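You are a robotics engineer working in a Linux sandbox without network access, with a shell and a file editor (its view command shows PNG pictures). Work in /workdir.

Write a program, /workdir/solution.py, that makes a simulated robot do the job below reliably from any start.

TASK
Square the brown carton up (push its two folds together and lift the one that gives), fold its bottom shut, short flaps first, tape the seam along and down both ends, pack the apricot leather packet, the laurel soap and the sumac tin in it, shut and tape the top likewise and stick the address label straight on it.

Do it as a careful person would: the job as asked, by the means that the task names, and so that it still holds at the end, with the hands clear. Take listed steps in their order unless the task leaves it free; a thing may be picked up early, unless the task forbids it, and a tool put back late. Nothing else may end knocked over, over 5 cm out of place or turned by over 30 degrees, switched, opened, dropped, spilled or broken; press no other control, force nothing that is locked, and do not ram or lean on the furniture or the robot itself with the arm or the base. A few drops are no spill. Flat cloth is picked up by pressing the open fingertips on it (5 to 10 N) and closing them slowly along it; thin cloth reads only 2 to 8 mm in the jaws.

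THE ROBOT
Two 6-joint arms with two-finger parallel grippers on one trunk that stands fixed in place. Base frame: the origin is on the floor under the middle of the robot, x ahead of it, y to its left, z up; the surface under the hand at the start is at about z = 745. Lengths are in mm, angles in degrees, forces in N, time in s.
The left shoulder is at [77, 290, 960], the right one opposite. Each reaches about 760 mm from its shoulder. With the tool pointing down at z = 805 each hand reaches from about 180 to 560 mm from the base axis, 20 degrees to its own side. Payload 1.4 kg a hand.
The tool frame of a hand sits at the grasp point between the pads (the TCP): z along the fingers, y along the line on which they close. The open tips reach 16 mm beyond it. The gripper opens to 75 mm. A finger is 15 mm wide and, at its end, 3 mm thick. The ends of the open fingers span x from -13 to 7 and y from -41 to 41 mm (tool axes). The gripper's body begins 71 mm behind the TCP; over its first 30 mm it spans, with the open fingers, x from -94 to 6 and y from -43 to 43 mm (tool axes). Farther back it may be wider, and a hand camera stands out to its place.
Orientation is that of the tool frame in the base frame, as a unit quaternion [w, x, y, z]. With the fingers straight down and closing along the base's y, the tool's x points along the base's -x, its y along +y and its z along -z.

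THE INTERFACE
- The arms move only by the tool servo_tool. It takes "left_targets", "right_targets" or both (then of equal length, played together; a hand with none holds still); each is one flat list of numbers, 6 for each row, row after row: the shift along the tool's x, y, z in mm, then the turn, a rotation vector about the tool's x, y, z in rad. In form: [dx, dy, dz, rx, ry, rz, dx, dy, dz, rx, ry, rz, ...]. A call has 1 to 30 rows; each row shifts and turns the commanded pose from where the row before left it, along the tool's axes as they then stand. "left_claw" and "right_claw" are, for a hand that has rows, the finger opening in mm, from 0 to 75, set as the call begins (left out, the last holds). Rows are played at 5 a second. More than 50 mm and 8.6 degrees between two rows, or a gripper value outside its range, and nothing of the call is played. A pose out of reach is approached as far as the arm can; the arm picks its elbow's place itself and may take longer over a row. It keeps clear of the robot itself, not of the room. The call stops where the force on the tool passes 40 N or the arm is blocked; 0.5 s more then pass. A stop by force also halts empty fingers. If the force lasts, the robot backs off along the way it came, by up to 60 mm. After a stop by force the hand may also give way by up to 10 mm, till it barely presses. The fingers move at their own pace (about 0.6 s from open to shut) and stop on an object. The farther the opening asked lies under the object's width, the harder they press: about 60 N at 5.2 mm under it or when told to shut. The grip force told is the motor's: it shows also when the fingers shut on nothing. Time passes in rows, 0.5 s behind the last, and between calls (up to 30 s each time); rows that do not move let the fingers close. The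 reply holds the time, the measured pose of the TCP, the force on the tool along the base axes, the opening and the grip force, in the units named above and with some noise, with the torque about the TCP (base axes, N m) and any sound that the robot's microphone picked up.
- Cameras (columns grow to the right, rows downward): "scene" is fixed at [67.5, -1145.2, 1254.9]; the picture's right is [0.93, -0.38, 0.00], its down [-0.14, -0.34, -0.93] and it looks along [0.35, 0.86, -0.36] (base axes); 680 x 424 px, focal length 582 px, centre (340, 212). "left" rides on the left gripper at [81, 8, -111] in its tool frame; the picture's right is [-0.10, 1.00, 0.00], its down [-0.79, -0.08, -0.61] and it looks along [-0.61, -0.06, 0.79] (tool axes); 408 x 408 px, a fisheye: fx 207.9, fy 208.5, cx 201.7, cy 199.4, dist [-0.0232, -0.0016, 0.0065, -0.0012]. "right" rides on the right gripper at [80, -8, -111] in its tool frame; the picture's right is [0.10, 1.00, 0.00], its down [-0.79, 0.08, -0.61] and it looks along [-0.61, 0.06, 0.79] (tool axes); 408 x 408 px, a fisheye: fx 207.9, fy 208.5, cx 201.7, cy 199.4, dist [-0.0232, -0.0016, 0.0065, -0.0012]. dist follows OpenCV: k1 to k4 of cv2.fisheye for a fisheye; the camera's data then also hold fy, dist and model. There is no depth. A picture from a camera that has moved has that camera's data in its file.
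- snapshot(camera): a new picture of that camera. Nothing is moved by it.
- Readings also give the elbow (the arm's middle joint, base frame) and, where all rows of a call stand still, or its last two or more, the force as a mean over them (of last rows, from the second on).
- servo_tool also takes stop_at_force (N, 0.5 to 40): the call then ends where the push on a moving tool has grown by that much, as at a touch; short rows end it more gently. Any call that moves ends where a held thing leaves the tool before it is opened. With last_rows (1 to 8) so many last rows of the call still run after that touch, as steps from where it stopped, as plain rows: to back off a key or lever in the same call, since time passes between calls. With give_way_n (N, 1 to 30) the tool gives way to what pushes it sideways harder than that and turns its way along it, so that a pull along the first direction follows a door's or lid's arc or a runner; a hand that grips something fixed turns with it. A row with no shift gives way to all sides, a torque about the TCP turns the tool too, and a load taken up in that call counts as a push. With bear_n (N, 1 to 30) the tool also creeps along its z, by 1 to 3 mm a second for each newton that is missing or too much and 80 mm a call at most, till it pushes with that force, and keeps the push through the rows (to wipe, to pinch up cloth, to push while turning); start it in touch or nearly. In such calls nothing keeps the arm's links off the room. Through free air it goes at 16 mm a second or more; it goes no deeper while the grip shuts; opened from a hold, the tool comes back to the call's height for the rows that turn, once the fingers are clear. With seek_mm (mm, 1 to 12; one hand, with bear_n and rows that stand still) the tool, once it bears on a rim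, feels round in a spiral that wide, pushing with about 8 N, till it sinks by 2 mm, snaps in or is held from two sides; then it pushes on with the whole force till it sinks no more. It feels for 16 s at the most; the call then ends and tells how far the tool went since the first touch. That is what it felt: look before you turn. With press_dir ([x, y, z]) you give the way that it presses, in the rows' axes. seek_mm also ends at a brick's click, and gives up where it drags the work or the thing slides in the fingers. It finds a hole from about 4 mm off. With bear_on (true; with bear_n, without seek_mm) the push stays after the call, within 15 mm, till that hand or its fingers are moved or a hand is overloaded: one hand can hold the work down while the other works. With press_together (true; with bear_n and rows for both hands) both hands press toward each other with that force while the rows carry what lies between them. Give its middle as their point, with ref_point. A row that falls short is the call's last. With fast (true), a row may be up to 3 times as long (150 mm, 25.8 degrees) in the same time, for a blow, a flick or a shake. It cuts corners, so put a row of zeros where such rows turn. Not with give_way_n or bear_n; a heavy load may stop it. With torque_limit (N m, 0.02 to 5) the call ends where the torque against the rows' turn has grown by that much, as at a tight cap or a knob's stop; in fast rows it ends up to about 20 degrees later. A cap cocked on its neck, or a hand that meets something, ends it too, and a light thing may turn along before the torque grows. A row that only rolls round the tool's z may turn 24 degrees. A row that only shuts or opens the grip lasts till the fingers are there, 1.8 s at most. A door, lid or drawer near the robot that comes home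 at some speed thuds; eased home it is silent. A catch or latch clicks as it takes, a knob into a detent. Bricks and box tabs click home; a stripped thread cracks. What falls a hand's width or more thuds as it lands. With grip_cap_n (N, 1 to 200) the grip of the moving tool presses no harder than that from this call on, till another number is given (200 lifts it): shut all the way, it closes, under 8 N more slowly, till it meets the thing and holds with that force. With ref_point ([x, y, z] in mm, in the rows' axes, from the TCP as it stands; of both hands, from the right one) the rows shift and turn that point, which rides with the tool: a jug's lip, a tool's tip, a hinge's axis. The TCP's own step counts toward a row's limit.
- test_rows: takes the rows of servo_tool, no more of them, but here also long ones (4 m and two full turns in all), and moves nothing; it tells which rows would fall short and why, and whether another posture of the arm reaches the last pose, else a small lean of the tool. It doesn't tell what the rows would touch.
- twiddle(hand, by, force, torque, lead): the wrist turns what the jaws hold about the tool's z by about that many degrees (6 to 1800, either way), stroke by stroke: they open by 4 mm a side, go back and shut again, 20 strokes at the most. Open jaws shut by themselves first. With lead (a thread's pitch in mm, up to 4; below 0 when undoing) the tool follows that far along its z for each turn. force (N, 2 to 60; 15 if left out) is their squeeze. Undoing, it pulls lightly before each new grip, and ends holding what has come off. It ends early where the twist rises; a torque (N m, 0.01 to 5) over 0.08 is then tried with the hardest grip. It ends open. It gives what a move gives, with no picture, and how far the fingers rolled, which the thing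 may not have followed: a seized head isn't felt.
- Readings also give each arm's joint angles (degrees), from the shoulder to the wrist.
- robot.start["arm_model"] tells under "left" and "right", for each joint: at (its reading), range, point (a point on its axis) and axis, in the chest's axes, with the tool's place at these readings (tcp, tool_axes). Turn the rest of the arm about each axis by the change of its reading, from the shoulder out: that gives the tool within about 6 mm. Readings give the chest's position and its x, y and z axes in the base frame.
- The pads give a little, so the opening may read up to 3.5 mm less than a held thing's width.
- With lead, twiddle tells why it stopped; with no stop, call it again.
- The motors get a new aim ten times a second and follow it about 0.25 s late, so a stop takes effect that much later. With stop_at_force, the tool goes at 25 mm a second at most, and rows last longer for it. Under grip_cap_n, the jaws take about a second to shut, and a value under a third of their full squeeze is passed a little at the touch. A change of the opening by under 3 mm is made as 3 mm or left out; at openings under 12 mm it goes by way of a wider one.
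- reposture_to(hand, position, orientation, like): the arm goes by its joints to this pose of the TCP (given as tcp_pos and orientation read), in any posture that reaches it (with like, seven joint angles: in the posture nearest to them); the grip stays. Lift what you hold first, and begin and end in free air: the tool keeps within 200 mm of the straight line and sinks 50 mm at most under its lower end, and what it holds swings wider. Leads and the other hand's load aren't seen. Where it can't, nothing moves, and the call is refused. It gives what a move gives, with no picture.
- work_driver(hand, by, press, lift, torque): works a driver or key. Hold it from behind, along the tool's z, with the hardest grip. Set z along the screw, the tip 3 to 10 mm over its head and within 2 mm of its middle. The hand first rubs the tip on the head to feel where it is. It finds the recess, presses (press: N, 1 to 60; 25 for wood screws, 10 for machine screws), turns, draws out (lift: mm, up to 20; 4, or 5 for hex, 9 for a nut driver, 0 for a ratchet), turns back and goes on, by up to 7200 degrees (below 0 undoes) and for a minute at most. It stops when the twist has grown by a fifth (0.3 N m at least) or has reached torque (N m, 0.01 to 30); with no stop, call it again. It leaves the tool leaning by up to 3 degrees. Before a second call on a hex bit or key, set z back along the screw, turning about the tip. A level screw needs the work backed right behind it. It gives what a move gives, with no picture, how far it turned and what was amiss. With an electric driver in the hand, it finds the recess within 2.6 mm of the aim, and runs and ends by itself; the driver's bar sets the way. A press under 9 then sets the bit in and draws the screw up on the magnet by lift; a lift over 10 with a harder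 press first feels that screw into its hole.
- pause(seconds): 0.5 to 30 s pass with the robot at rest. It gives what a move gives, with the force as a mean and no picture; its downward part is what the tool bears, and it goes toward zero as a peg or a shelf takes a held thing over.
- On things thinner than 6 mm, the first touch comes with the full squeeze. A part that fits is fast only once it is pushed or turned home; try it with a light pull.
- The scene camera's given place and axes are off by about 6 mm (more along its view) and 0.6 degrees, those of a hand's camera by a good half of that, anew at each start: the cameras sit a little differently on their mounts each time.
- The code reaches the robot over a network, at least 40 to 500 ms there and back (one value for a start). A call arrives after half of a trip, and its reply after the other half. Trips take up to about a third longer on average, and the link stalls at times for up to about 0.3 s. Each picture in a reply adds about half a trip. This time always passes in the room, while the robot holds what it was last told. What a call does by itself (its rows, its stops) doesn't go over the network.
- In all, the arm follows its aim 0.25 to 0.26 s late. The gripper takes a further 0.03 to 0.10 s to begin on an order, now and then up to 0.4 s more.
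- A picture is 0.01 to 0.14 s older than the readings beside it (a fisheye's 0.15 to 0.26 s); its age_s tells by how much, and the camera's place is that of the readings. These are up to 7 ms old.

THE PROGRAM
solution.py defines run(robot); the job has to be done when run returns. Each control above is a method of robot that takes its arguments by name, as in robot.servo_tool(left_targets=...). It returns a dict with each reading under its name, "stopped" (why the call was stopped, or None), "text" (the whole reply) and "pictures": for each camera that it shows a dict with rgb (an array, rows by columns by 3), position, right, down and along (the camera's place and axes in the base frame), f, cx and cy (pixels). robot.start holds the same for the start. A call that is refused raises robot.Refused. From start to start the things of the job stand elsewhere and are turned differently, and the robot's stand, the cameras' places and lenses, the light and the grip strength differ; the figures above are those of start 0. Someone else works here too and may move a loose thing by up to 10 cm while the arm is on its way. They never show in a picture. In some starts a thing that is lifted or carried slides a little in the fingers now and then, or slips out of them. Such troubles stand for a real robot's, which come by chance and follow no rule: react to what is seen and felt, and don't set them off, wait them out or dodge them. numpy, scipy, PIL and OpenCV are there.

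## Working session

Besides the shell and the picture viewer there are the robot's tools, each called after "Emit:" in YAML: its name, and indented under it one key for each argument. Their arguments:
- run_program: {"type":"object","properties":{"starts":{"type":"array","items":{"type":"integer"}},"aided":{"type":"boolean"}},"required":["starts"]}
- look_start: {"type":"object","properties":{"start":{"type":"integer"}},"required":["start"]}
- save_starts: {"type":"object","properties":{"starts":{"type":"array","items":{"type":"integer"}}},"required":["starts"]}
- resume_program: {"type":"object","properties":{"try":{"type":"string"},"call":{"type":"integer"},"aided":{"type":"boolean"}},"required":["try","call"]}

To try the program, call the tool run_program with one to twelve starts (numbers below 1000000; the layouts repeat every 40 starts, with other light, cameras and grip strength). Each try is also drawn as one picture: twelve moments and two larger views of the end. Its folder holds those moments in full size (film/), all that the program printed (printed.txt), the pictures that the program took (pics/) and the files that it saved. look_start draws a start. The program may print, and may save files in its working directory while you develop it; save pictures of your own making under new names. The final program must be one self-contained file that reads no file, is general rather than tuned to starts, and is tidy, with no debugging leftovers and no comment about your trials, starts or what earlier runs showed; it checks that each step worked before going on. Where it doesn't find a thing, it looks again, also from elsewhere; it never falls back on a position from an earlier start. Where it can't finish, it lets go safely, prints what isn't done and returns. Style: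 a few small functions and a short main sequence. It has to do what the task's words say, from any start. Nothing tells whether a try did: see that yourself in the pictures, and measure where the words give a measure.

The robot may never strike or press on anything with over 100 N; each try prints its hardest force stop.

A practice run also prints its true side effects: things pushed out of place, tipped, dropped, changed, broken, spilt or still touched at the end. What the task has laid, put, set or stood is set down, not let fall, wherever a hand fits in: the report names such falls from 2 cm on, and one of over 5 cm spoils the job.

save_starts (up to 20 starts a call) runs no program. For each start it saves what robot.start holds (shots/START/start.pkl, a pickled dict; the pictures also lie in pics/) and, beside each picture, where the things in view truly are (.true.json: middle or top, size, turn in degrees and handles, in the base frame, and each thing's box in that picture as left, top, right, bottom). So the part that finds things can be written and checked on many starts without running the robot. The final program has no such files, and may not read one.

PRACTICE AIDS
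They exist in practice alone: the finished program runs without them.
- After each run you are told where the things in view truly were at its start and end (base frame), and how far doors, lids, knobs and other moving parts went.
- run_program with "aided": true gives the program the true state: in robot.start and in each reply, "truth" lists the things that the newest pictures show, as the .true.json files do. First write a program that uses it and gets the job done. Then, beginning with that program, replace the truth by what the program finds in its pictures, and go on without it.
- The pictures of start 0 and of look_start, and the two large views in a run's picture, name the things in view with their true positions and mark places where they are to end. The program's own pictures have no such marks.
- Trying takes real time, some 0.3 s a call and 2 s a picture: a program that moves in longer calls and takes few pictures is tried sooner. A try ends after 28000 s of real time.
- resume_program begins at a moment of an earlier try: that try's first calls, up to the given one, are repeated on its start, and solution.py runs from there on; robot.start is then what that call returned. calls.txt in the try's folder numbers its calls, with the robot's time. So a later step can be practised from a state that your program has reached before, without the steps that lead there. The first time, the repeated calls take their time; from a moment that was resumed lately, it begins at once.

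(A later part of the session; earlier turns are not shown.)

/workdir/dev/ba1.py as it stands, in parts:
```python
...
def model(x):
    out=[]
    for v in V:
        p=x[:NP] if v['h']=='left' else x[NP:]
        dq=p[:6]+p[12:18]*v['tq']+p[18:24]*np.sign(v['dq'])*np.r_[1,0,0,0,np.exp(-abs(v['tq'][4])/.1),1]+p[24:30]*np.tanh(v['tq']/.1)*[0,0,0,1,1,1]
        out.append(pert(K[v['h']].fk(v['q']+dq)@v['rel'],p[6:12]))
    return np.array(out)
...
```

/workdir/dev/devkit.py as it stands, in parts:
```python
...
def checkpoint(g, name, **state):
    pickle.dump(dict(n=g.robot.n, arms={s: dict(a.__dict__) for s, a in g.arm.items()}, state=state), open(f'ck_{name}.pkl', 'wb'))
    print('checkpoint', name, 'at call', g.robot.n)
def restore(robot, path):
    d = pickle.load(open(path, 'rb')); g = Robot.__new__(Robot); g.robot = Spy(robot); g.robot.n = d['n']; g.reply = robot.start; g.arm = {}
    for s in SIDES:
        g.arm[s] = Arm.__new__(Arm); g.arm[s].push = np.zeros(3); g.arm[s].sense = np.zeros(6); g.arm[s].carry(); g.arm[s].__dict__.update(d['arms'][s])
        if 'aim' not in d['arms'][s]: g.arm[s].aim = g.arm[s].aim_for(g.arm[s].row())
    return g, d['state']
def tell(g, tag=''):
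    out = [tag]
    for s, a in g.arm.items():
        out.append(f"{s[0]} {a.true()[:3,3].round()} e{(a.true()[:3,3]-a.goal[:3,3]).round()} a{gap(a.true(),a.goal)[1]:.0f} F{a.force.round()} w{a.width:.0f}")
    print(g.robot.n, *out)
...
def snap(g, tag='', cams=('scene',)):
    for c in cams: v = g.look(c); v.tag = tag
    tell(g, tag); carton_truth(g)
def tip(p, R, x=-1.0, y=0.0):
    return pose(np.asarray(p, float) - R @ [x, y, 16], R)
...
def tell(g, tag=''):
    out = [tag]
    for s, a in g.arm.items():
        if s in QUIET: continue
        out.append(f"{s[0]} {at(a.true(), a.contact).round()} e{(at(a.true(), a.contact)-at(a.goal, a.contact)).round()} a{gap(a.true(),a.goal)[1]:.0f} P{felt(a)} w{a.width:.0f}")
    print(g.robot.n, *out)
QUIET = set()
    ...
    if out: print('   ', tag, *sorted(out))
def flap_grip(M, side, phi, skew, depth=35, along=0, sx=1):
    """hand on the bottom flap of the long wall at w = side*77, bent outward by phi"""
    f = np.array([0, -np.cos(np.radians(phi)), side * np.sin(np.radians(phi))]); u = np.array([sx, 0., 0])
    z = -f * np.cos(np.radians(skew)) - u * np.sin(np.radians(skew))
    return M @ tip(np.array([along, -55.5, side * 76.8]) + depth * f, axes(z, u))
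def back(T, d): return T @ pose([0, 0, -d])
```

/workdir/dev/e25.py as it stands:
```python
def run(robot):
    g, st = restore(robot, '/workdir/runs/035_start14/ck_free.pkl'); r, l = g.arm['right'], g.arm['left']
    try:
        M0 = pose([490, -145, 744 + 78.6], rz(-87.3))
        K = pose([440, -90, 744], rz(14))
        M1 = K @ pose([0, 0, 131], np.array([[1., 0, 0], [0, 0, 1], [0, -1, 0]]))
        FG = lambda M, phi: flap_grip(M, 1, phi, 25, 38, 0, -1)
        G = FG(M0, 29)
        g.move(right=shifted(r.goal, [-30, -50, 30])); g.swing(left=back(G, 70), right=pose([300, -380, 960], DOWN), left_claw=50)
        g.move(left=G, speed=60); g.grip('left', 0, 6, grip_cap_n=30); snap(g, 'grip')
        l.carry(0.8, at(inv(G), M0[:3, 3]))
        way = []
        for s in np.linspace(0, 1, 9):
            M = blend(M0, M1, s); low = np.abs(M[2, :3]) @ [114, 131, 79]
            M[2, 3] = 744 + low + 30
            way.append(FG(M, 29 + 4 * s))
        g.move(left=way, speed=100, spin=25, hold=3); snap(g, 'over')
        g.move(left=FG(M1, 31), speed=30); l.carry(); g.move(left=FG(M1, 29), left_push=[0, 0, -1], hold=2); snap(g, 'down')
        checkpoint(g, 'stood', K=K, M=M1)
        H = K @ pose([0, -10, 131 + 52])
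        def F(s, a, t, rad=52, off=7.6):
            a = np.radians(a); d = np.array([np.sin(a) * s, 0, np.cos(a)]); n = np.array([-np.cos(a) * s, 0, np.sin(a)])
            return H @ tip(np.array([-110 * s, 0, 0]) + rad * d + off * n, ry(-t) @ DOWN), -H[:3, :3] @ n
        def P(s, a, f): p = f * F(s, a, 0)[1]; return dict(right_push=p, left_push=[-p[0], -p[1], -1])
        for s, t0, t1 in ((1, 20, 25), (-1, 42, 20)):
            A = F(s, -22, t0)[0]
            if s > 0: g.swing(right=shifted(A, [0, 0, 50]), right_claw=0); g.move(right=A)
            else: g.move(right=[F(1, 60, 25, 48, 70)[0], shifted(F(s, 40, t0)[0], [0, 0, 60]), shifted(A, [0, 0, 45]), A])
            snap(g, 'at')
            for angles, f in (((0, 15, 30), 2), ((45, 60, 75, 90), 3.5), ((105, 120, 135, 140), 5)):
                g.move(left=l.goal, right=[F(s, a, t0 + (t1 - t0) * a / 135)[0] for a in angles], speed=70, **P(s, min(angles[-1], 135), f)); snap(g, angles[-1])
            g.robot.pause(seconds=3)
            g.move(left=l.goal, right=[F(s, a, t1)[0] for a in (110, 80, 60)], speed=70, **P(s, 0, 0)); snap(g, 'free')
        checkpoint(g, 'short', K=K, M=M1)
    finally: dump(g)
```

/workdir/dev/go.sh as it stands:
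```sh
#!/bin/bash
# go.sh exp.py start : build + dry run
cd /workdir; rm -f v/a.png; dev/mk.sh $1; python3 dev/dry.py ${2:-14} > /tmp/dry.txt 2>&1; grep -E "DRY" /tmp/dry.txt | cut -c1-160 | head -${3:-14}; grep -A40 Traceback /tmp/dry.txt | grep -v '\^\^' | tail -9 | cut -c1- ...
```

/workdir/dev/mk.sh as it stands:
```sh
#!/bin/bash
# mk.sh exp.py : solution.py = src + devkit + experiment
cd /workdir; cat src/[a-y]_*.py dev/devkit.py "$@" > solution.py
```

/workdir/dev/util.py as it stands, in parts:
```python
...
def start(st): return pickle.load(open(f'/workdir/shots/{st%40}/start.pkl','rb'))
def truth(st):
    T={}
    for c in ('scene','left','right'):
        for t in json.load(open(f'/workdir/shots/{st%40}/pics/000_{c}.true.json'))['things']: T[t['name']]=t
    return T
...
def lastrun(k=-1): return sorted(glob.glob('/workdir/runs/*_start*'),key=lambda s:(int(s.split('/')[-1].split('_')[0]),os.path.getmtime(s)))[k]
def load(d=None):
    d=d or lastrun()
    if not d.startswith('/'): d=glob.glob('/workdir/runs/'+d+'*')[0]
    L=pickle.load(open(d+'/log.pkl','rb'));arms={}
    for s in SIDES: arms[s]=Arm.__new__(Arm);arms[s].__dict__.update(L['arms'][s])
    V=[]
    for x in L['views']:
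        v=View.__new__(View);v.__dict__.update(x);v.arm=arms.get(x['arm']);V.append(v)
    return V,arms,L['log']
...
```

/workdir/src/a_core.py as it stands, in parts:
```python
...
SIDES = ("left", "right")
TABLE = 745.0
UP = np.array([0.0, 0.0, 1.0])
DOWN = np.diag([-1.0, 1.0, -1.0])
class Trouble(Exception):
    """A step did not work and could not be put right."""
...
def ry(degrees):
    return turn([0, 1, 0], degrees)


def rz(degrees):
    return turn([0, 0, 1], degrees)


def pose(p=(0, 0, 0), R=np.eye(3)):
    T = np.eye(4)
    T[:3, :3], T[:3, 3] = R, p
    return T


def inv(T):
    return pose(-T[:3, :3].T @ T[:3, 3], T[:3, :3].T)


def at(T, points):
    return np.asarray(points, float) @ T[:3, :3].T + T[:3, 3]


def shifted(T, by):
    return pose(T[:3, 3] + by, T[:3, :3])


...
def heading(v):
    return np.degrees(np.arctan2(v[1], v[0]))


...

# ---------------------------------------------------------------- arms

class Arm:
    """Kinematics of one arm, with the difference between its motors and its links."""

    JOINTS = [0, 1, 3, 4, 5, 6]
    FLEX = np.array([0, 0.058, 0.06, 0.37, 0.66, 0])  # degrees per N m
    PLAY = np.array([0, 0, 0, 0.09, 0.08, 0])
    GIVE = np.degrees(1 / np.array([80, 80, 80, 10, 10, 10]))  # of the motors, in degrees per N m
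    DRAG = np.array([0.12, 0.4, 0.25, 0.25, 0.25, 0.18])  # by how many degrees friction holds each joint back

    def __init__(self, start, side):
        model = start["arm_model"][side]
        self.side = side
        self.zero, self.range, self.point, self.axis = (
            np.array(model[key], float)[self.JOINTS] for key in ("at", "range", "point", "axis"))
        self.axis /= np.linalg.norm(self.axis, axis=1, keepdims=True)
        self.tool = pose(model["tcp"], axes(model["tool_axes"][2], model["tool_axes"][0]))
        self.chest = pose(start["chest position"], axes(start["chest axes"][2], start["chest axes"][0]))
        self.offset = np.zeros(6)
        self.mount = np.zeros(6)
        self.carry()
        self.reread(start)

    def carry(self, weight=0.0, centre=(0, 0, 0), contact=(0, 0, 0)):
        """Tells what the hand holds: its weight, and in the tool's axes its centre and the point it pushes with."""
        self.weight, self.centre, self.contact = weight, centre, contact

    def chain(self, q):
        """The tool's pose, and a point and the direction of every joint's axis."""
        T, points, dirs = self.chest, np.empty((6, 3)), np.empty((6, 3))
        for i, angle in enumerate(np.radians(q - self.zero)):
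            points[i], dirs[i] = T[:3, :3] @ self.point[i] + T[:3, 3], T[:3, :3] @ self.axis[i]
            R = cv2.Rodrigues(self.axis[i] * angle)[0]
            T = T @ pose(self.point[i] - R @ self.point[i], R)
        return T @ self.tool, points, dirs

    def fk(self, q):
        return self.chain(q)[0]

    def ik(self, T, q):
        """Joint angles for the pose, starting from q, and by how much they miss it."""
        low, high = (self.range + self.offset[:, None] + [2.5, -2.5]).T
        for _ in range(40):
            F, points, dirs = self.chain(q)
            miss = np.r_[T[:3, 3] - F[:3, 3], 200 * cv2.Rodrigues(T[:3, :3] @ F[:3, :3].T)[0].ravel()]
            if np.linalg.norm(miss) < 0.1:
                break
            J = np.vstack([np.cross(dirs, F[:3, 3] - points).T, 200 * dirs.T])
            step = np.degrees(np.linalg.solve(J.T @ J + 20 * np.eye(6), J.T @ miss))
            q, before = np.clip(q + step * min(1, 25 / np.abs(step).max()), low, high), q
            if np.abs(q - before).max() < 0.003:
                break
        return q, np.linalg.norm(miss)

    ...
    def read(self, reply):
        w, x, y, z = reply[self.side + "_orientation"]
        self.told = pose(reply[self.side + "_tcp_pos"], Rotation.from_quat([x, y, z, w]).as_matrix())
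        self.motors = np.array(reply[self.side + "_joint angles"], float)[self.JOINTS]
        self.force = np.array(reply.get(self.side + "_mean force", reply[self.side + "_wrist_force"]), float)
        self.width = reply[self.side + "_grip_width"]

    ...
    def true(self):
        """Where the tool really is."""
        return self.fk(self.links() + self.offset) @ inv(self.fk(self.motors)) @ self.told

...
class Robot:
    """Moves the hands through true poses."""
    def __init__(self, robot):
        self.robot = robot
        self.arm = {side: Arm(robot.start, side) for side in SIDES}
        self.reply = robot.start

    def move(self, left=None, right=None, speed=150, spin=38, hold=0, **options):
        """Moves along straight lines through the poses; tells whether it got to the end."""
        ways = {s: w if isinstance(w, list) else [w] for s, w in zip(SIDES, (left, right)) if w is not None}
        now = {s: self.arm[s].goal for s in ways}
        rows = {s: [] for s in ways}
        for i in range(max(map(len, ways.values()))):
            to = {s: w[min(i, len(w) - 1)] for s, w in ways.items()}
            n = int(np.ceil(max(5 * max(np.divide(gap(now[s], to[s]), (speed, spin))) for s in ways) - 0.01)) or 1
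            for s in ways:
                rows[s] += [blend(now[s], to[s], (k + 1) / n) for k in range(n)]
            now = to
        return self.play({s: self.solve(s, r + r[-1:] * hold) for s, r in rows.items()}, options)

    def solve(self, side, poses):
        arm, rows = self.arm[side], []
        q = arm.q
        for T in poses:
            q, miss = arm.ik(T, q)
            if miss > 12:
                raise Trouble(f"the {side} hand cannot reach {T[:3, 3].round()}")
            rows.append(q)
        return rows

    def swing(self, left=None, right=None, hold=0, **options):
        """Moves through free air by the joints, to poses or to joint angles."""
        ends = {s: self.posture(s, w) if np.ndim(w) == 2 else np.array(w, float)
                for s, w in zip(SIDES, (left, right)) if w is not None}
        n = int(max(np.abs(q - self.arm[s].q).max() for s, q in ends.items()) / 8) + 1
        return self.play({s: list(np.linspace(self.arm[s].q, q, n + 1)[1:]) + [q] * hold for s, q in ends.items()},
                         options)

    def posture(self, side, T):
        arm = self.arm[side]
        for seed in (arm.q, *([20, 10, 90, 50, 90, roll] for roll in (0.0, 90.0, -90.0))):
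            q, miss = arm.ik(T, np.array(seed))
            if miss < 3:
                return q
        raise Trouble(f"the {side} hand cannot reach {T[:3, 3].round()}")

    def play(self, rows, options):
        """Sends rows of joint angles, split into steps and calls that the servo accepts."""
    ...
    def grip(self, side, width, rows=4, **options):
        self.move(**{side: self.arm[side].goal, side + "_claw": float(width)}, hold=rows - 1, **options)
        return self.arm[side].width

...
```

View /workdir/runs/041_start14/film.png

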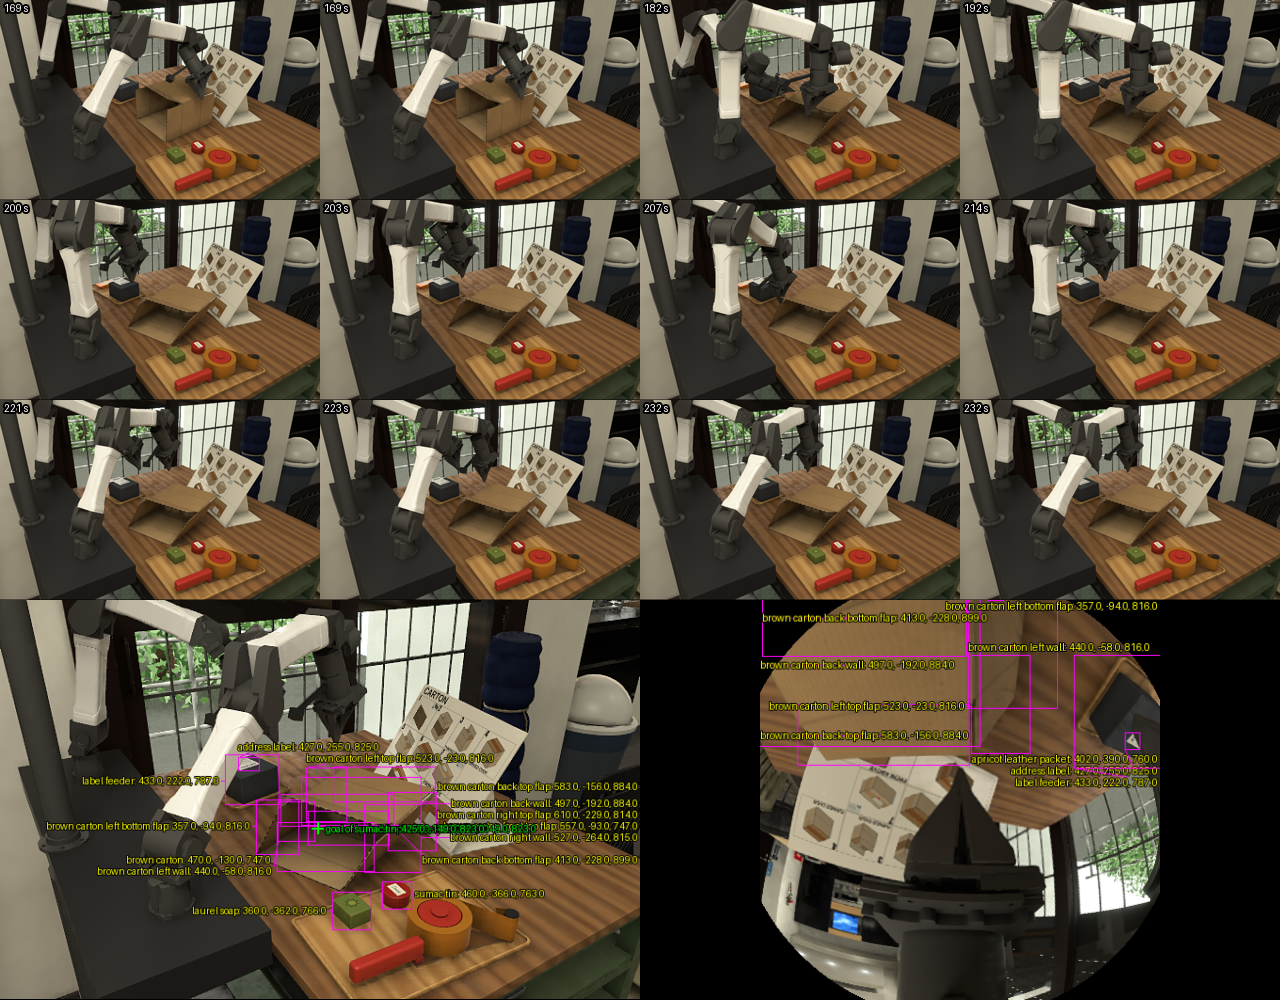

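```bash
cd /workdir; python3 - <<'E'
import re
s=open('src/a_core.py').read()
old=s[s.index("    def chain(self, q):"):s.index("    def fk(self, q):")]
new='''    def chain(self, q):
        """The tool's pose, and a point and the direction of every joint's axis; q may hold many postures."""
        angles = np.radians(q - self.zero)[..., None, None]
        links = np.eye(4) + np.sin(angles) * self.twist + (1 - np.cos(angles)) * (self.twist @ self.twist)
        frames = [self.chest @ links[..., 0, :, :]]
        for i in range(1, 6):
            frames.append(frames[-1] @ links[..., i, :, :])
        frames = np.stack(frames, -3)
        points = (frames[..., :3, :3] @ self.point[..., None])[..., 0] + frames[..., :3, 3]
        return frames[..., 5, :, :] @ self.tool, points, (frames[..., :3, :3] @ self.axis[..., None])[..., 0]

    def balls(self, q):
        """Centres and radii of spheres that cover the hand, what it holds and the arm."""
        F, p, dirs = self.chain(np.atleast_2d(q))
        hand = [(81, 8 if self.side == "left" else -8, -111, 23), (35, 0, -118, 10)]
        hand += [(-44, 0, z, 32) for z in (-100, -130, -166)]
        hand += [(x, y, -72, 24) for x in (-18, -45, -73) for y in (-21, 21)]
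        hand += [(x, k * (self.width / 2 + y), z, r) for k in (-1, 1) for x, y, z, r in self.FINGER]
        hand = np.array(hand + self.load)
        centres = [hand[:, :3] @ F[:, :3, :3].transpose(0, 2, 1) + F[:, None, :3, 3], p[:, 4:5] + 10 * dirs[:, 4:5],
                   np.linspace(p[:, 3], p[:, 2], 7, axis=1), np.linspace(p[:, 2], p[:, 1], 6, axis=1)[:, :-1]]
        return np.concatenate(centres, 1), np.r_[hand[:, 3], 36, 38, [35] * 6, [43] * 5]

'''
s=s.replace(old,new)
s=s.replace('''        self.tool = pose(model["tcp"]''','''        self.twist = np.zeros((6, 4, 4))
        self.twist[:, :3, :3] = np.cross(np.eye(3), self.axis[:, None])
        self.twist[:, :3, 3] = np.cross(self.point, self.axis)
        self.tool = pose(model["tcp"]''')
s=s.replace('''    def __init__(self, start, side):
        model''','''    FINGER = [(-1, 0, 10, 6), (-6, 1, -4, 10), (-10, 2, -22, 13), (-30, 3, -24, 11), (-15, 8, -46, 18),
              (-50, 4, -46, 15)]

    def __init__(self, start, side):
        model''').replace('''holds each joint back

    FINGER''','''holds each joint back
    FINGER''')
s=s.replace('''    def carry(self, weight=0.0, centre=(0, 0, 0), contact=(0, 0, 0)):
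        """Tells what the hand holds: its weight, and in the tool's axes its centre and the point it pushes with."""
        self.weight, self.centre, self.contact = weight, centre, contact
''','''    def carry(self, weight=0.0, centre=(0, 0, 0), contact=(0, 0, 0), load=()):
        """Tells what the hand holds: its weight, and in the tool's axes its centre, pushing point and spheres."""
        self.weight, self.centre, self.contact, self.load = weight, centre, contact, list(load)
''')
s=s.replace('''        self.reply = robot.start

''','''        self.reply = robot.start
        self.room = {"table": [block(pose([600, 0, TABLE - 100]), 1000, 2000, 200)],
                     "stand": [block(pose([0, 0, 785]), 330, 1000, 200)]}

    def clearance(self, side, q, without=()):
        """For each posture, the least room between this arm and the things or the other arm."""
        centres, radii = self.arm[side].balls(q)
        T, half = map(np.array, zip(*[b for name, parts in self.room.items() if name not in without for b in parts]))
        out = np.abs((centres[:, None] - T[:, None, :3, 3]) @ T[:, :3, :3]) - half[:, None]
        room = np.linalg.norm(np.maximum(out, 0), axis=-1) + np.minimum(out.max(-1), 0) - radii
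        room[:, 1, -12:] = 999
        room = room.min((1, 2))
        if other(side) not in without:
            arm = self.arm[other(side)]
            others, widths = arm.balls(arm.q)
            apart = np.linalg.norm(centres[:, :, None] - others[0], axis=-1) - radii[:, None] - widths
            room = np.minimum(room, apart.min((1, 2)) - 10)
        return room

    def route(self, side, end, margin=22):
        """Postures that lead the arm to the end posture, clear of everything."""
        arm, rng = self.arm[side], np.random.default_rng(0)
        s = np.linspace(0, 1, 41)
        ends = self.clearance(side, np.array([arm.q, end])) - 1
        need = np.minimum(margin, np.minimum(ends[0] + 60 * s, ends[1] + 60 * (1 - s)))
        waves = np.sin(np.outer(s, [1, 2, 3]) * np.pi)
        best, bends = (np.inf, None, None), np.zeros((3, 6))
        for n in range(1500):
            trial = bends + min(n, 1) * rng.normal(0, rng.choice([2, 6, 16]), (3, 6)) / [[1], [2], [3]]
            way = np.clip(np.linspace(arm.q, end, 41) + waves @ trial, *arm.limits())
            lack = np.maximum(need - self.clearance(side, way), 0)
            cost = lack.sum() + 0.3 * np.linalg.norm(np.diff(way, axis=0), axis=1).sum()
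            if cost < best[0]:
                best, bends = (cost, lack.max(), way), trial
            if best[1] < 1 or best[1] < 5 and n > 200:
                break
        if best[1] > margin / 2:
            raise Trouble(f"the {side} hand finds no free way to {arm.fk(end)[:3, 3].round()}")
        count = int(np.abs(np.diff(best[2], axis=0)).max() * 40 / 7) + 2
        return [np.array([np.interp(t, s, joint) for joint in best[2].T]) for t in np.linspace(0, 1, count)[1:]]

    def go(self, side, to, claw=None, hold=0):
        """Brings one hand through free air to a pose or a posture."""
        if claw is not None and abs(claw - self.arm[side].width) > 3:
            self.grip(side, claw, 3)
        way = self.route(side, self.posture(side, to) if np.ndim(to) == 2 else np.array(to, float))
        if not self.play({side: way + way[-1:] * hold}, {}):
            raise Trouble(f"the {side} hand was stopped on its way")

''')
s=s.replace('''        low, high = (self.range + self.offset[:, None] + [2.5, -2.5]).T
        for _ in range(40):''','''        low, high = self.limits()
        for _ in range(40):''')
s=s.replace('''    def ik(self, T, q):''','''    def limits(self):
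        return (self.range + self.offset[:, None] + [2.5, -2.5]).T

    def ik(self, T, q):''')
s=s.replace('''

# ---------------------------------------------------------------- arms
''','''

def block(T, *size):
    """An obstacle: the pose of its middle and its half sizes."""
    return T, np.array(size) / 2


def other(side):
    return SIDES[side == "left"]


# ---------------------------------------------------------------- arms
''')
open('src/a_core.py','w').write(s)
d=open('dev/devkit.py').read()
d=d.replace('''    for s in SIDES:
        g.arm[s] = Arm.__new__(Arm); g.arm[s].push''','''    g.room = Robot(robot).room if 'arm_model' in robot.start else Robot(type('S', (), dict(start=pickle.load(open('/workdir/shots/0/start.pkl', 'rb'))))).room
    g.room.update(d.get('room', {}))
    for s in SIDES:
        g.arm[s] = Arm.__new__(Arm); g.arm[s].push''')
d=d.replace('''        if 'aim' not in d['arms'][s]''','''        fix_arm(g.arm[s])
        if 'aim' not in d['arms'][s]''')
d=d.replace("def restore(","""def fix_arm(a):
    a.twist = np.zeros((6, 4, 4)); a.twist[:, :3, :3] = np.cross(np.eye(3), a.axis[:, None]); a.twist[:, :3, 3] = np.cross(a.point, a.axis)
    a.load = getattr(a, 'load', [])
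def restore(""")
d=d.replace("state=state)","state=state, room=g.room)")
open('dev/devkit.py','w').write(d)
u=open('dev/util.py').read()
u=u.replace("arms[s].__dict__.update(L['arms'][s])","arms[s].__dict__.update(L['arms'][s]);fix_arm(arms[s])")
u=u.replace("def load(","""def fix_arm(a):
    a.twist = np.zeros((6, 4, 4)); a.twist[:, :3, :3] = np.cross(np.eye(3), a.axis[:, None]); a.twist[:, :3, 3] = np.cross(a.point, a.axis)
    a.load = getattr(a, 'load', [])
def fakebot(st=14):
    return Robot(type('S',(),dict(start=start(st))))
def load(""")
open('dev/util.py','w').write(u)
E
cd dev; cat > t3.py <<'E'
from util import *
import time
g=fakebot(14); a=g.arm['left']
print(a.fk(a.motors)[:3,3], a.told[:3,3], a.range, a.point)
V,arms,_=load('041'); print(arms['left'].true()[:3,3])
t=time.time()
for i in range(1000): a.chain(a.q)
print(time.time()-t)
t=time.time()
for i in range(100): g.clearance('left',np.linspace(a.q,a.q+10,41))
print((time.time()-t)*10, g.clearance('left',a.q))
print(truth(14).keys()); 
for k,t in truth(14).items():
    if 'carton' not in k: print(t)
E
python3 t3.py
```

```text
[ 254.6   93.4 1002.3] [ 254.5   93.9 1002.3] [[-148.  173.]
 [ -88.  118.]
 [   2.  175.]
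 [ -88.   88.]
 [   2.  178.]
 [-118.  118.]] [[ 60.  300.  -40.9]
 [ 75.2 287.    0. ]
 [107.6 259.5 260.6]
 [298.9  96.6 282.3]
 [329.4  70.7 208.6]
 [299.1  95.8 173. ]]
[402.2  11.5 966.2]
0.030474185943603516
3.2085061073303223 [131.4]
dict_keys(['apricot leather packet', 'brown carton inside', 'laurel soap', 'sumac tin', 'address label', 'brown carton back bottom flap', 'brown carton right bottom flap', 'brown carton left bottom flap', 'label feeder', 'brown carton front bottom flap', 'brown carton back wall', 'brown carton right wall', 'brown carton left wall', 'label tray', 'brown carton back top flap', 'brown carton right top flap'])
{'name': 'apricot leather packet', 'centre': [402.0, 390.0, 760.0], 'size': [110.0, 50.0, 20.0], 'yaw': -170.0, 'tilt': 0, 'foot_top_z': [750.0, 770.0], 'box': [383, 194, 403, 227]}
{'name': 'laurel soap', 'centre': [360.0, -362.0, 766.0], 'size': [58.0, 46.0, 32.0], 'yaw': -90.0, 'tilt': 0, 'foot_top_z': [750.0, 782.0], 'box': [91, 122, 128, 157]}
{'name': 'sumac tin', 'centre': [460.0, -366.0, 763.0], 'size': [54.0, 54.0, 26.0], 'yaw': -94.0, 'tilt': 0, 'foot_top_z': [750.0, 776.0], 'box': [98, 168, 124, 196]}
{'name': 'address label', 'centre': [427.0, 255.0, 825.0], 'size': [62.0, 100.0, 0.0], 'yaw': -170.0, 'tilt': 0, 'foot_top_z': [824.0, 826.0], 'box': [353, 218, 388, 239]}
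{'name': 'label feeder', 'centre': [433.0, 222.0, 787.0], 'size': [120.0, 118.0, 75.0], 'yaw': -170.0, 'tilt': 0, 'foot_top_z': [750.0, 825.0], 'box': [324, 190, 386, 250]}
{'name': 'label tray', 'centre': [420.0, 297.0, 751.0], 'size': [180.0, 300.0, 12.0], 'yaw': -170.0, 'tilt': 0, 'foot_top_z': [745.0, 757.0], 'box': [318, 177, 410, 239]}
```

```bash
cd /workdir/dev; cat >> devkit.py <<'E'
OUT = {'far': (1, 0), 'near': (-1, 0), 'left': (0, 1), 'right': (0, -1)}
def flap(B, name, angle):
    """frame on a flap's outer face at its hinge: x along hinge, y outward normal, z along flap. B = centre of the walls' upper rim (long hinge level)"""
    n = np.array([*OUT[name], 0.]); a = np.radians(angle); short = name in ('far', 'near')
    d = UP * np.cos(a) - n * np.sin(a); o = n * np.cos(a) + UP * np.sin(a)
    return B @ pose(n * (110 if short else 75) - UP * 3.5 * short + 3.6 * o, np.column_stack([np.cross(o, d), o, d]))
def carton_blocks(B, angles, solid=False):
    h = B[2, 3] - TABLE; out = {}
    out['walls'] = [block(B @ pose([0, 0, -h / 2]), 227, 157, h)] if solid else [block(B @ pose([x * 112, y * 77, -h / 2]), 4 if x else 227, 4 if y else 157, h) for x, y in OUT.values()]
    for n, a in angles.items(): out[n] = [block(flap(B, n, a) @ pose([0, -1.8, 37.5]), 144 if n in ('far', 'near') else 214, 3.6, 75)]
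    return out
def hand(heading, tilt, roll=0): return rz(heading) @ ry(-tilt) @ rz(roll) @ DOWN
E
cat >> util.py <<'E'
_d=open('/workdir/dev/devkit.py').read()
exec(_d[_d.index('def tip(p, R'):_d.index('def tell(g, tag=\'\'):\n    out = [tag]\n    for s, a in g.arm.items():\n        if s in QUIET')]); exec(_d[_d.index('def flap_grip'):])
E
cat > s3.py <<'E'
from util import *
import itertools
g=fakebot(14)
for a in g.arm.values(): a.width=0
def options(side,B,name,angles=(-12,30,90,135),rad=55):
    res={}
    for a in angles:
        ang=dict(far=a,near=a,left=-25,right=0)
        bl=carton_blocks(B,{k:v for k,v in ang.items()}); own=bl.pop(name); g.room.update(bl); g.room.pop(name,None)
        p=at(flap(B,name,a),[0,4,rad]); out=[]
        base=g.arm[side].point[0]; h0=heading(p-base)
        for h,t,r in itertools.product(range(-60,61,20),range(0,71,14),(-90,-60,-30,0,30,60,90)):
            R=hand(h0+h,t,r); T=tip(p,R)
            try: q=g.posture(side,T)
            except Trouble: continue
            c=g.clearance(side,q,(other(side),))[0]
            cen,rr=g.arm[side].balls(q); F=flap(B,name,a); loc=at(inv(own[0][0]),cen[0]); d=np.linalg.norm(np.maximum(np.abs(loc)-own[0][1],0),axis=1)-rr
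            # flap must be met from its outer side
            lean=R[:,2]@F[:3,1]
            if c>8 and d.min()>-4 and lean<0.1: out.append((round(h0+h),t,r,round(c),q))
        res[a]=out
    return res
for K,top in ((pose([440,-60,745],rz(14)),187),(pose([440,-60,745],rz(14)),118)):
    B=K@pose([0,0,top])
    for sf,sn in (('left','right'),('right','left')):
        Fo=options(sf,B,'far'); No=options(sn,B,'near')
        for a in Fo:
            best=[]
            for f in Fo[a]:
                c1,r1=g.arm[sf].balls(f[4])
                for n in No[a]:
                    c2,r2=g.arm[sn].balls(n[4]); m=(np.linalg.norm(c1[0][:,None]-c2[0],axis=-1)-r1[:,None]-r2).min()
                    best.append((round(min(m-10,f[3],n[3])),f[:3],n[:3]))
            best.sort(reverse=True); print(top,'far by',sf,a,len(Fo[a]),len(No[a]),best[:3])
E
time python3 s3.py
```

```text
187 far by left -12 0 107 []
187 far by left 30 25 206 [(50, (-56, 28, -60), (57, 28, 60)), (50, (-56, 28, -60), (37, 28, 90)), (50, (-56, 28, -60), (37, 28, 60))]
187 far by left 90 29 148 [(21, (21, 42, 30), (-25, 70, 0)), (21, (-19, 28, -90), (15, 56, 60)), (21, (-19, 28, -90), (-5, 56, 60))]
187 far by left 135 9 42 [(11, (-98, 28, -30), (-25, 42, 30)), (8, (-98, 28, -30), (35, 28, 30)), (7, (-98, 28, -30), (-5, 28, 60))]
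187 far by right -12 0 63 []
187 far by right 30 20 133 [(46, (69, 28, 30), (-12, 70, 0)), (44, (69, 28, 30), (-12, 56, 30)), (43, (9, 28, -30), (-12, 70, 0))]
187 far by right 90 61 86 [(23, (90, 28, 0), (-9, 56, 0)), (23, (90, 28, 0), (-29, 42, 0)), (23, (70, 28, 30), (11, 56, 30))]
187 far by right 135 19 27 [(-1, (30, 14, 0), (-50, 28, 60)), (-5, (50, 14, -30), (-50, 28, 60)), (-5, (50, 14, -30), (-90, 28, 90))]
118 far by left -12 1 90 [(35, (-93, 70, 30), (79, 70, 60)), (35, (-93, 70, 30), (79, 56, 60)), (35, (-93, 70, 30), (79, 56, 30))]
118 far by left 30 44 231 [(51, (-56, 28, -60), (37, 14, 90)), (51, (-76, 28, -60), (77, 14, 60)), (51, (-76, 28, -60), (57, 14, 90))]
118 far by left 90 45 148 [(29, (-59, 14, -60), (-5, 42, 90)), (28, (-19, 14, -90), (15, 56, 30)), (27, (21, 28, 30), (-5, 42, 90))]
118 far by left 135 15 42 [(11, (22, 28, 30), (-25, 42, 30)), (11, (-98, 28, -30), (-25, 42, 30)), (10, (22, 28, 30), (-5, 28, 60))]
118 far by right -12 0 54 []
118 far by right 30 50 166 [(48, (69, 28, 30), (-32, 42, -90)), (45, (69, 28, 30), (-12, 70, -60)), (45, (9, 28, -30), (-12, 70, -60))]
118 far by right 90 83 113 [(28, (30, 14, 90), (11, 56, 30)), (28, (30, 14, 90), (-9, 56, -30)), (27, (10, 14, 90), (11, 56, 30))]
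118 far by right 135 25 46 [(-1, (30, 14, 0), (-50, 28, 60)), (-3, (-30, 28, -30), (-10, 28, 30)), (-4, (10, 14, 30), (10, 28, 30))]
real	0m55.118s
user	0m54.983s
sys	0m0.053s
```

```bash
cd /workdir
python3 - <<'E'
s=open('dev/e25.py').read()
s=s.replace("""        g.move(right=shifted(r.goal, [-30, -50, 30])); g.swing(left=back(G, 70), right=pose([300, -380, 960], DOWN), left_claw=50)
""","""        g.room['walls'] = [block(M0, 228, 262, 158)]
        g.room['gun'] = [block(pose([420, -450, 775]), 340, 250, 70)]
        g.room['feeder'] = [block(pose([425, 215, 785]), 140, 140, 80)]
        g.move(right=back(r.goal, 30)); g.go('right', pose([300, -380, 960], DOWN)); g.go('left', back(G, 70), 50); snap(g, 'pre')
""")
s=s.replace("""            if s > 0: g.swing(right=shifted(A, [0, 0, 50]), right_claw=0); g.move(right=A)
""","""            g.room.update(carton_blocks(K @ pose([0, 0, 186.5]), dict(left=-29, right=0, near=0, far=0)))
            if s > 0: g.go('right', shifted(A, [0, 0, 30]), 0); g.move(right=A)
""").replace("H = K @ pose([0, -10, 131 + 52])","H = K @ pose([0, -10, 131 + 52])")
open('dev/e25.py','w').write(s)
E
dev/go.sh dev/e25.py 14; tail -30 /tmp/dry.txt | cut -c1-200 | head -8
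```

```text
built
101 pre l [ 331. -114.  951.] e[-1.  1. -4.] a1 P[ 0.4 -0.1 -0.5] w50 r [ 298. -379.  961.] e[-2.  1.  1.] a0 P[ 0.3 -0.1  0.5] w0
104 grip l [ 390. -143.  923.] e[ 1. -1. -2.] a0 P[-0.8  0.5  0.3] w0 r [ 298. -379.  961.] e[-2.  1.  1.] a0 P[ 0.3 -0.1  0.5] w0
107 over l [ 410.    7. 1014.] e[ 3. -3. 10.] a2 P[ 0.1  0.1 -1.7] w0 r [ 298. -379.  961.] e[-2.  1.  1.] a0 P[ 0.3 -0.1  0.5] w0
110 down l [405.  10. 968.] e[-3.  3. -8.] a2 P[-0.1  0.   0.4] w0 r [ 298. -379.  961.] e[-2.  1.  1.] a0 P[ 0.3 -0.1  0.5] w0
checkpoint stood at call 110
113 at l [405.  10. 968.] e[-3.  3. -8.] a2 P[-0.1  0.   0.4] w0 r [ 304. -135.  988.] e[-0. -0.  1.] a0 P[-0.2 -0.1  0.4] w0
115 30 l [395.   7. 964.] e[-13.   0. -12.] a4 P[-0.1  0.   0.5] w0 r [ 359. -119.  990.] e[11.  4. -0.] a2 P[-0.2 -0.1  0. ] w0
117 90 l [405.  10. 968.] e[-3.  3. -8.] a2 P[-0.1  0.   0.4] w0 r [ 372. -121.  934.] e[ -8.  -6. -15.] a3 P[-0.5  0.1  1.7] w0
```

Emit:
resume_program:
  try: "035_start14"
  call: 96
  aided: true

```text
start 14: the program ran to its end; ended at 240 s after 37 calls; force stops 0; side effects: parcel back bottom is still touched; parcel right bottom is still touched; picture: runs/042_start14/film.png
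truly, at the start (base frame, mm): apricot leather packet middle [402.0, 390.0, 760.0], turned -170.0 degrees; brown carton inside top [446.0, -24.0, 823.0], turned -90.0 degrees; laurel soap middle [360.0, -362.0, 766.0], turned -90.0 degrees; sumac tin middle [460.0, -366.0, 763.0], turned -94.0 degrees; address label middle [427.0, 255.0, 825.0], turned -170.0 degrees; brown carton back bottom flap middle [402.0, -174.0, 756.0], turned to 0.0 degrees (shut 90.0, open 0.0); brown carton right bottom flap middle [406.0, -209.0, 749.0], turned to -0.0 degrees (shut 90.0, open 0.0); brown carton left bottom flap middle [406.0, 11.0, 753.0], turned to 0.0 degrees (shut 90.0, open 0.0); label feeder middle [433.0, 222.0, 787.0], turned -170.0 degrees; brown carton front bottom flap middle [402.0, -24.0, 747.0], turned to 0.0 degrees (shut 90.0, open 0.0); brown carton back wall middle [496.0, -173.0, 756.0], turned to 178.0 degrees (shut 90.0, open 0.0); brown carton right wall middle [496.0, -209.0, 749.0], turned to 2.0 degrees (shut 90.0, open 0.0); brown carton left wall middle [495.0, 12.0, 753.0], turned to 2.0 degrees (shut 90.0, open 0.0); label tray middle [420.0, 297.0, 751.0], turned -170.0 degrees; brown carton back top flap middle [590.0, -173.0, 756.0], turned to 0.0 degrees (shut 90.0, open 0.0); brown carton right top flap middle [586.0, -208.0, 749.0], turned to -0.0 degrees (shut 90.0, open 0.0)
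truly, at the end (base frame, mm): brown carton middle [392.0, -173.0, 876.0], turned 12.0 degrees; apricot leather packet middle [402.0, 390.0, 760.0], turned -170.0 degrees; brown carton inside top [376.0, -98.0, 926.0], turned 12.0 degrees; laurel soap middle [360.0, -362.0, 766.0], turned -90.0 degrees; sumac tin middle [460.0, -366.0, 763.0], turned -94.0 degrees; address label middle [427.0, 255.0, 825.0], turned -170.0 degrees; brown carton right bottom flap middle [507.0, -73.0, 964.0], turned to 18.3 degrees (shut 90.0, open 0.0); brown carton back bottom flap middle [422.0, -4.0, 965.0], turned to -30.8 degrees (shut 90.0, open 0.0); brown carton right wall middle [518.0, -75.0, 876.0], turned to 64.2 degrees (shut 90.0, open 0.0); brown carton back wall middle [426.0, -24.0, 876.0], turned to 115.8 degrees (shut 90.0, open 0.0); brown carton front bottom flap middle [392.0, -174.0, 970.0], turned to -1.8 degrees (shut 90.0, open 0.0); brown carton left bottom flap middle [306.0, -122.0, 966.0], turned to 9.3 degrees (shut 90.0, open 0.0); brown carton right top flap middle [518.0, -76.0, 787.0], turned to -0.0 degrees (shut 90.0, open 0.0); brown carton left wall middle [300.0, -121.0, 876.0], turned to 64.2 degrees (shut 90.0, open 0.0); brown carton back top flap middle [426.0, -23.0, 783.0], turned to -0.3 degrees (shut 90.0, open 0.0); brown carton front top flap middle [392.0, -173.0, 783.0], turned to 0.3 degrees (shut 90.0, open 0.0)
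truly, parts that move: brown carton back bottom flap turns from 90 (shut) to 0 (open) degrees: 0 at the start, -32.7 to 0 on the way, -30.8 at the end; brown carton right bottom flap turns from 90 (shut) to 0 (open) degrees: -0 at the start, -0 to 36.4 on the way, 18.3 at the end; brown carton left bottom flap turns from 90 (shut) to 0 (open) degrees: 0 at the start, 0 to 24.4 on the way, 9.3 at the end; brown carton front bottom flap turns from 90 (shut) to 0 (open) degrees: 0 at the start, -1.8 to 0 on the way, -1.8 at the end; brown carton back wall turns from 90 (shut) to 0 (open) degrees: 178 at the start, 59.2 to 178 on the way, 115.8 at the end; brown carton right wall turns from 90 (shut) to 0 (open) degrees: 2 at the start, 2 to 120.8 on the way, 64.2 at the end; brown carton left wall turns from 90 (shut) to 0 (open) degrees: 2 at the start, 2 to 120.8 on the way, 64.2 at the end; brown carton back top flap turns from 90 (shut) to 0 (open) degrees: 0 at the start, -0.8 to 0 on the way, -0.3 at the end
299. -380.  961.] e[-1. -0.  1.] a0 P[ 0.1  0.1 -1.6] w0
      soap[ 360 -362  766]y-90t0 B91 Bb-29 Bt0 C[ 508 -135  747]y-86t0 Fb0 L89 Lb0 R89 Rb-0 acket[402 390 760]y-170t0 c tin[ 460 -366  763]y-94t0 e gun[ 416 -493  779]y-4t0 label[427 255 825]y-170t0
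104 grip l [ 390. -142.  926.] e[ 1. -0.  1.] a0 P[-0.8  0.4  0.5] w3 r [ 299. -380.  961.] e[-1. -0.  1.] a0 P[ 0.1  0.1 -1.6] w0
     Bb-28 C[ 509 -134  747]y-86t0 Lt0
107 over l [ 405.   13. 1002.] e[-2.  2. -2.] a1 P[ 0.2 -0.3  0.2] w3 r [ 299. -380.  961.] e[-1. -0.  1.] a0 P[ 0.1 -0.  -1.6] w0
     B99 Bb-33 C[ 444 -166  897]y14t90 L81 R81 Rt-0
110 down l [409.   7. 984.] e[ 1. -1.  8.] a1 P[ 1.2 -1.2 -3.7] w3 r [ 299. -380.  961.] e[-1. -0.  1.] a0 P[ 0.1 -0.  -1.6] w0
     Bb-30 C[ 450 -168  877]y15t90
checkpoint stood at call 110
113 at l [409.   7. 983.] e[ 1. -0.  7.] a1 P[ 1.1 -1.1 -3.5] w3 r [ 302. -135.  989.] e[-2. -0.  2.] a0 P[ 0.9  0.2 -2.1] w0
     Lb1
115 30 l [410.   6. 983.] e[ 2. -1.  7.] a1 P[-1.  -1.1 -2.8] w3 r [ 345. -122.  989.] e[-3.  1. -1.] a1 P[ 2.5  0.3 -1.7] w0
     B76 Bt-1 C[ 509 -149  876]y16t90 Ft0 L104 Lb11 R104
117 90 l [410.   7. 983.] e[ 2. -0.  7.] a1 P[ 0.6 -0.6 -2.8] w3 r [ 367. -121.  949.] e[-12.  -5.   0.] a2 P[ 1.9  0.8 -5.1] w0
     B60 C[ 542 -124  876]y16t90 L120 Lb24 R120
119 140 l [412.   9. 982.] e[4. 2. 6.] a1 P[ 4.4 -0.8 -3.9] w3 r [ 364. -119.  936.] e[-2. -1. 30.] a3 P[  3.    2.1 -18.6] w0
     B59 Bt-0 C[ 544 -121  876]y16t90 L121 Lb20 R121
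122 free l [411.   7. 983.] e[ 4. -0.  7.] a1 P[ 0.8 -1.3 -3.4] w3 r [ 365. -120.  974.] e[-4. -2.  0.] a1 P[ 1.   0.5 -1.3] w0
     B61 C[ 541 -125  876]y16t90 L119 Lb11 R119
124 at l [411.   7. 983.] e[ 3. -0.  7.] a1 P[ 0.8 -1.1 -3.2] w3 r [567. -67. 997.] e[ 3.  2. 13.] a2 P[ 1.2  0.4 -2.6] w0
     B90 C[ 477 -163  876]y16t90 L90 Lb9 R90
126 30 l [411.   6. 983.] e[ 3. -1.  7.] a1 P[ 2.3 -0.4 -3.2] w3 r [525. -74. 997.] e[4. 7. 9.] a2 P[-1.7 -1.1 -2.4] w0
     B108 Bb-31 Bt-1 C[ 424 -172  876]y14t90 L72 R72 Rb12
128 90 l [410.   4. 983.] e[ 2. -3.  7.] a1 P[ 0.6 -0.3 -2.7] w3 r [508. -79. 965.] e[18.  9. 17.] a6 P[-2.6 -1.1 -4.3] w0
     Rb36
130 140 l [409.   3. 983.] e[ 1. -4.  7.] a1 P[-2.9 -1.  -2.5] w3 r [530. -77. 933.] e[25.  7. 26.] a7 P[ 2.2  1.  -8.1] w0
     Bt-0 C[ 423 -172  876]y14t90 Rb32
133 free l [406.   2. 983.] e[-1. -5.  7.] a2 P[ 1.4 -0.2 -2.8] w3 r [506. -88. 973.] e[ 3. -3. -1.] a1 P[-1.1  0.2  1.6] w0
     B116 C[ 392 -173  876]y12t90 Fb-2 L64 R64 Rb18
checkpoint short at call 133
```

```bash
cd /workdir
cd dev; cat >> devkit.py <<'E'
TIPS = np.array([(x, k * y, z) for k in (-1, 1) for z, y, x0 in zip(np.linspace(16, -58, 16), np.interp(np.linspace(16, -58, 16), [-58, -30, -10, 16], [22, 15, 5, 3]), np.linspace(-6, -82, 16)) for x, y in ((5, y), (x0, min(y, 6)), (max(x0, -25), y))])
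def touching(F, R, rad, along=0):
    """closed hand of orientation R on the face F (y = normal), tip at rad from the hinge; returns pose and contact point in tool"""
    P = (TIPS - [-1, 0, 16]) @ (F[:3, :3].T @ R).T + [along, 0, rad]
    k = np.where(P[:, 2] < 77, P[:, 1], 99).argmin()
    return tip(at(F, [along, -P[k, 1], rad]), R), TIPS[k]
E
cat > s4.py <<'E'
from util import *
import sys
g=fakebot(14)
for a in g.arm.values(): a.width=0
AN=(-12,20,55,90,115,137)
def ev(x,B,sides,names,others,seeds,show=False):
    worst=99;pen=0;out=[]
    for i,a in enumerate(AN):
        s=np.clip(a/135,0,1); bl=carton_blocks(B,{**others,names[0]:a,names[1]:a}); Q=[]
        for k,(side,name) in enumerate(zip(sides,names)):
            p=x[k,0]*(1-s)+x[k,1]*s; R=hand(*p[:3]); F=flap(B,name,a); T,c=touching(F,R,np.clip(p[3],40,60),np.clip(p[4],-25,25))
            arm=g.arm[side]; q,miss=arm.ik(T,seeds[k]); lo,hi=arm.limits(); jm=np.minimum(q-lo,hi-q).min()
            g.room.update(bl); g.room.pop(name)
            cl=g.clearance(side,q,(other(side),))[0]
            pen+=miss*3+max(0,6-jm)*2+max(0,R[:,2]@F[:3,1]-.55)*100+max(0,-c[2]-15)*.3; Q.append(arm.balls(q)); worst=min(worst,cl); pen+=max(0,20-cl)*.1
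            if show: out.append((round(cl),round(jm),round(miss),c[2].round()))
        m=(np.linalg.norm(Q[0][0][0][:,None]-Q[1][0][0],axis=-1)-Q[0][1][:,None]-Q[1][1]).min()-10; worst=min(worst,m)
        if show: print(a,out[-2:],round(m))
    return pen-min(worst,25)+np.abs(x[:,0,:3]-x[:,1,:3]).sum()*.02+np.abs(x[:,:,4]).sum()*.03
def opt(B,x,others,sides=('left','right'),names=('far','near'),n=900):
    x=np.array(x,float); rng=np.random.default_rng(1)
    seeds=[np.array([20,10,90,50,90,0.])]*2
    best=ev(x,B,sides,names,others,seeds)
    for i in range(n):
        y=x+rng.normal(0,1,x.shape)*[8,5,10,3,4]*rng.choice([.3,1,2])*(rng.random(x.shape)<.3)
        c=ev(y,B,sides,names,others,seeds)
        if c<best: best,x=c,y
    print('cost',round(best,1),x.round().tolist()); ev(x,B,sides,names,others,seeds,True); return x
if __name__=='__main__':
    for yaw in map(float,sys.argv[1:]):
        print('yaw',yaw)
        opt(pose([440,-70,745+187],rz(yaw)),[[[-75,45,-30,55,0],[-90,28,-30,55,0]],[[10,45,30,55,0],[-10,42,30,55,0]]],dict(left=-29,right=0))
E
(python3 s4.py 14 > /tmp/a.txt & python3 s4.py 45 > /tmp/b.txt; wait); cat /tmp/a.txt /tmp/b.txt | sed 's/np.float64//g'
```

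```text
yaw 14.0
cost -8.4 [[[-79.0, 49.0, -39.0, 51.0, 2.0], [-97.0, 31.0, -34.0, 50.0, 3.0]], [[7.0, 49.0, 24.0, 55.0, 1.0], [-32.0, 43.0, 31.0, 44.0, 11.0]]]
-12 [(35, 17, 0, (-14.0)), (50, 47, 0, (6.0))] 163
20 [(41, 29, 0, (1.0)), (47, 51, 0, (16.0))] 101
55 [(24, 26, 0, (16.0)), (42, 47, 0, (16.0))] 40
90 [(15, 22, 0, (16.0)), (35, 41, 0, (16.0))] 13
115 [(20, 17, 0, (16.0)), (24, 35, 0, (16.0))] 13
137 [(21, 7, 0, (16.0)), (13, 31, 0, (16.0))] 21
yaw 45.0
cost -18.2 [[[-84.0, 43.0, -1.0, 46.0, 5.0], [-83.0, 24.0, 0.0, 46.0, -2.0]], [[-4.0, 41.0, 27.0, 52.0, 1.0], [-14.0, 37.0, 26.0, 46.0, 12.0]]]
-12 [(43, 10, 0, (-4.0)), (51, 45, 0, (-4.0))] 183
20 [(41, 15, 0, (16.0)), (47, 43, 0, (16.0))] 101
55 [(40, 16, 0, (16.0)), (43, 44, 0, (16.0))] 44
90 [(25, 16, 0, (16.0)), (40, 46, 0, (16.0))] 21
115 [(22, 15, 0, (16.0)), (31, 49, 0, (16.0))] 20
137 [(20, 13, 0, (16.0)), (20, 51, 0, (16.0))] 30
```

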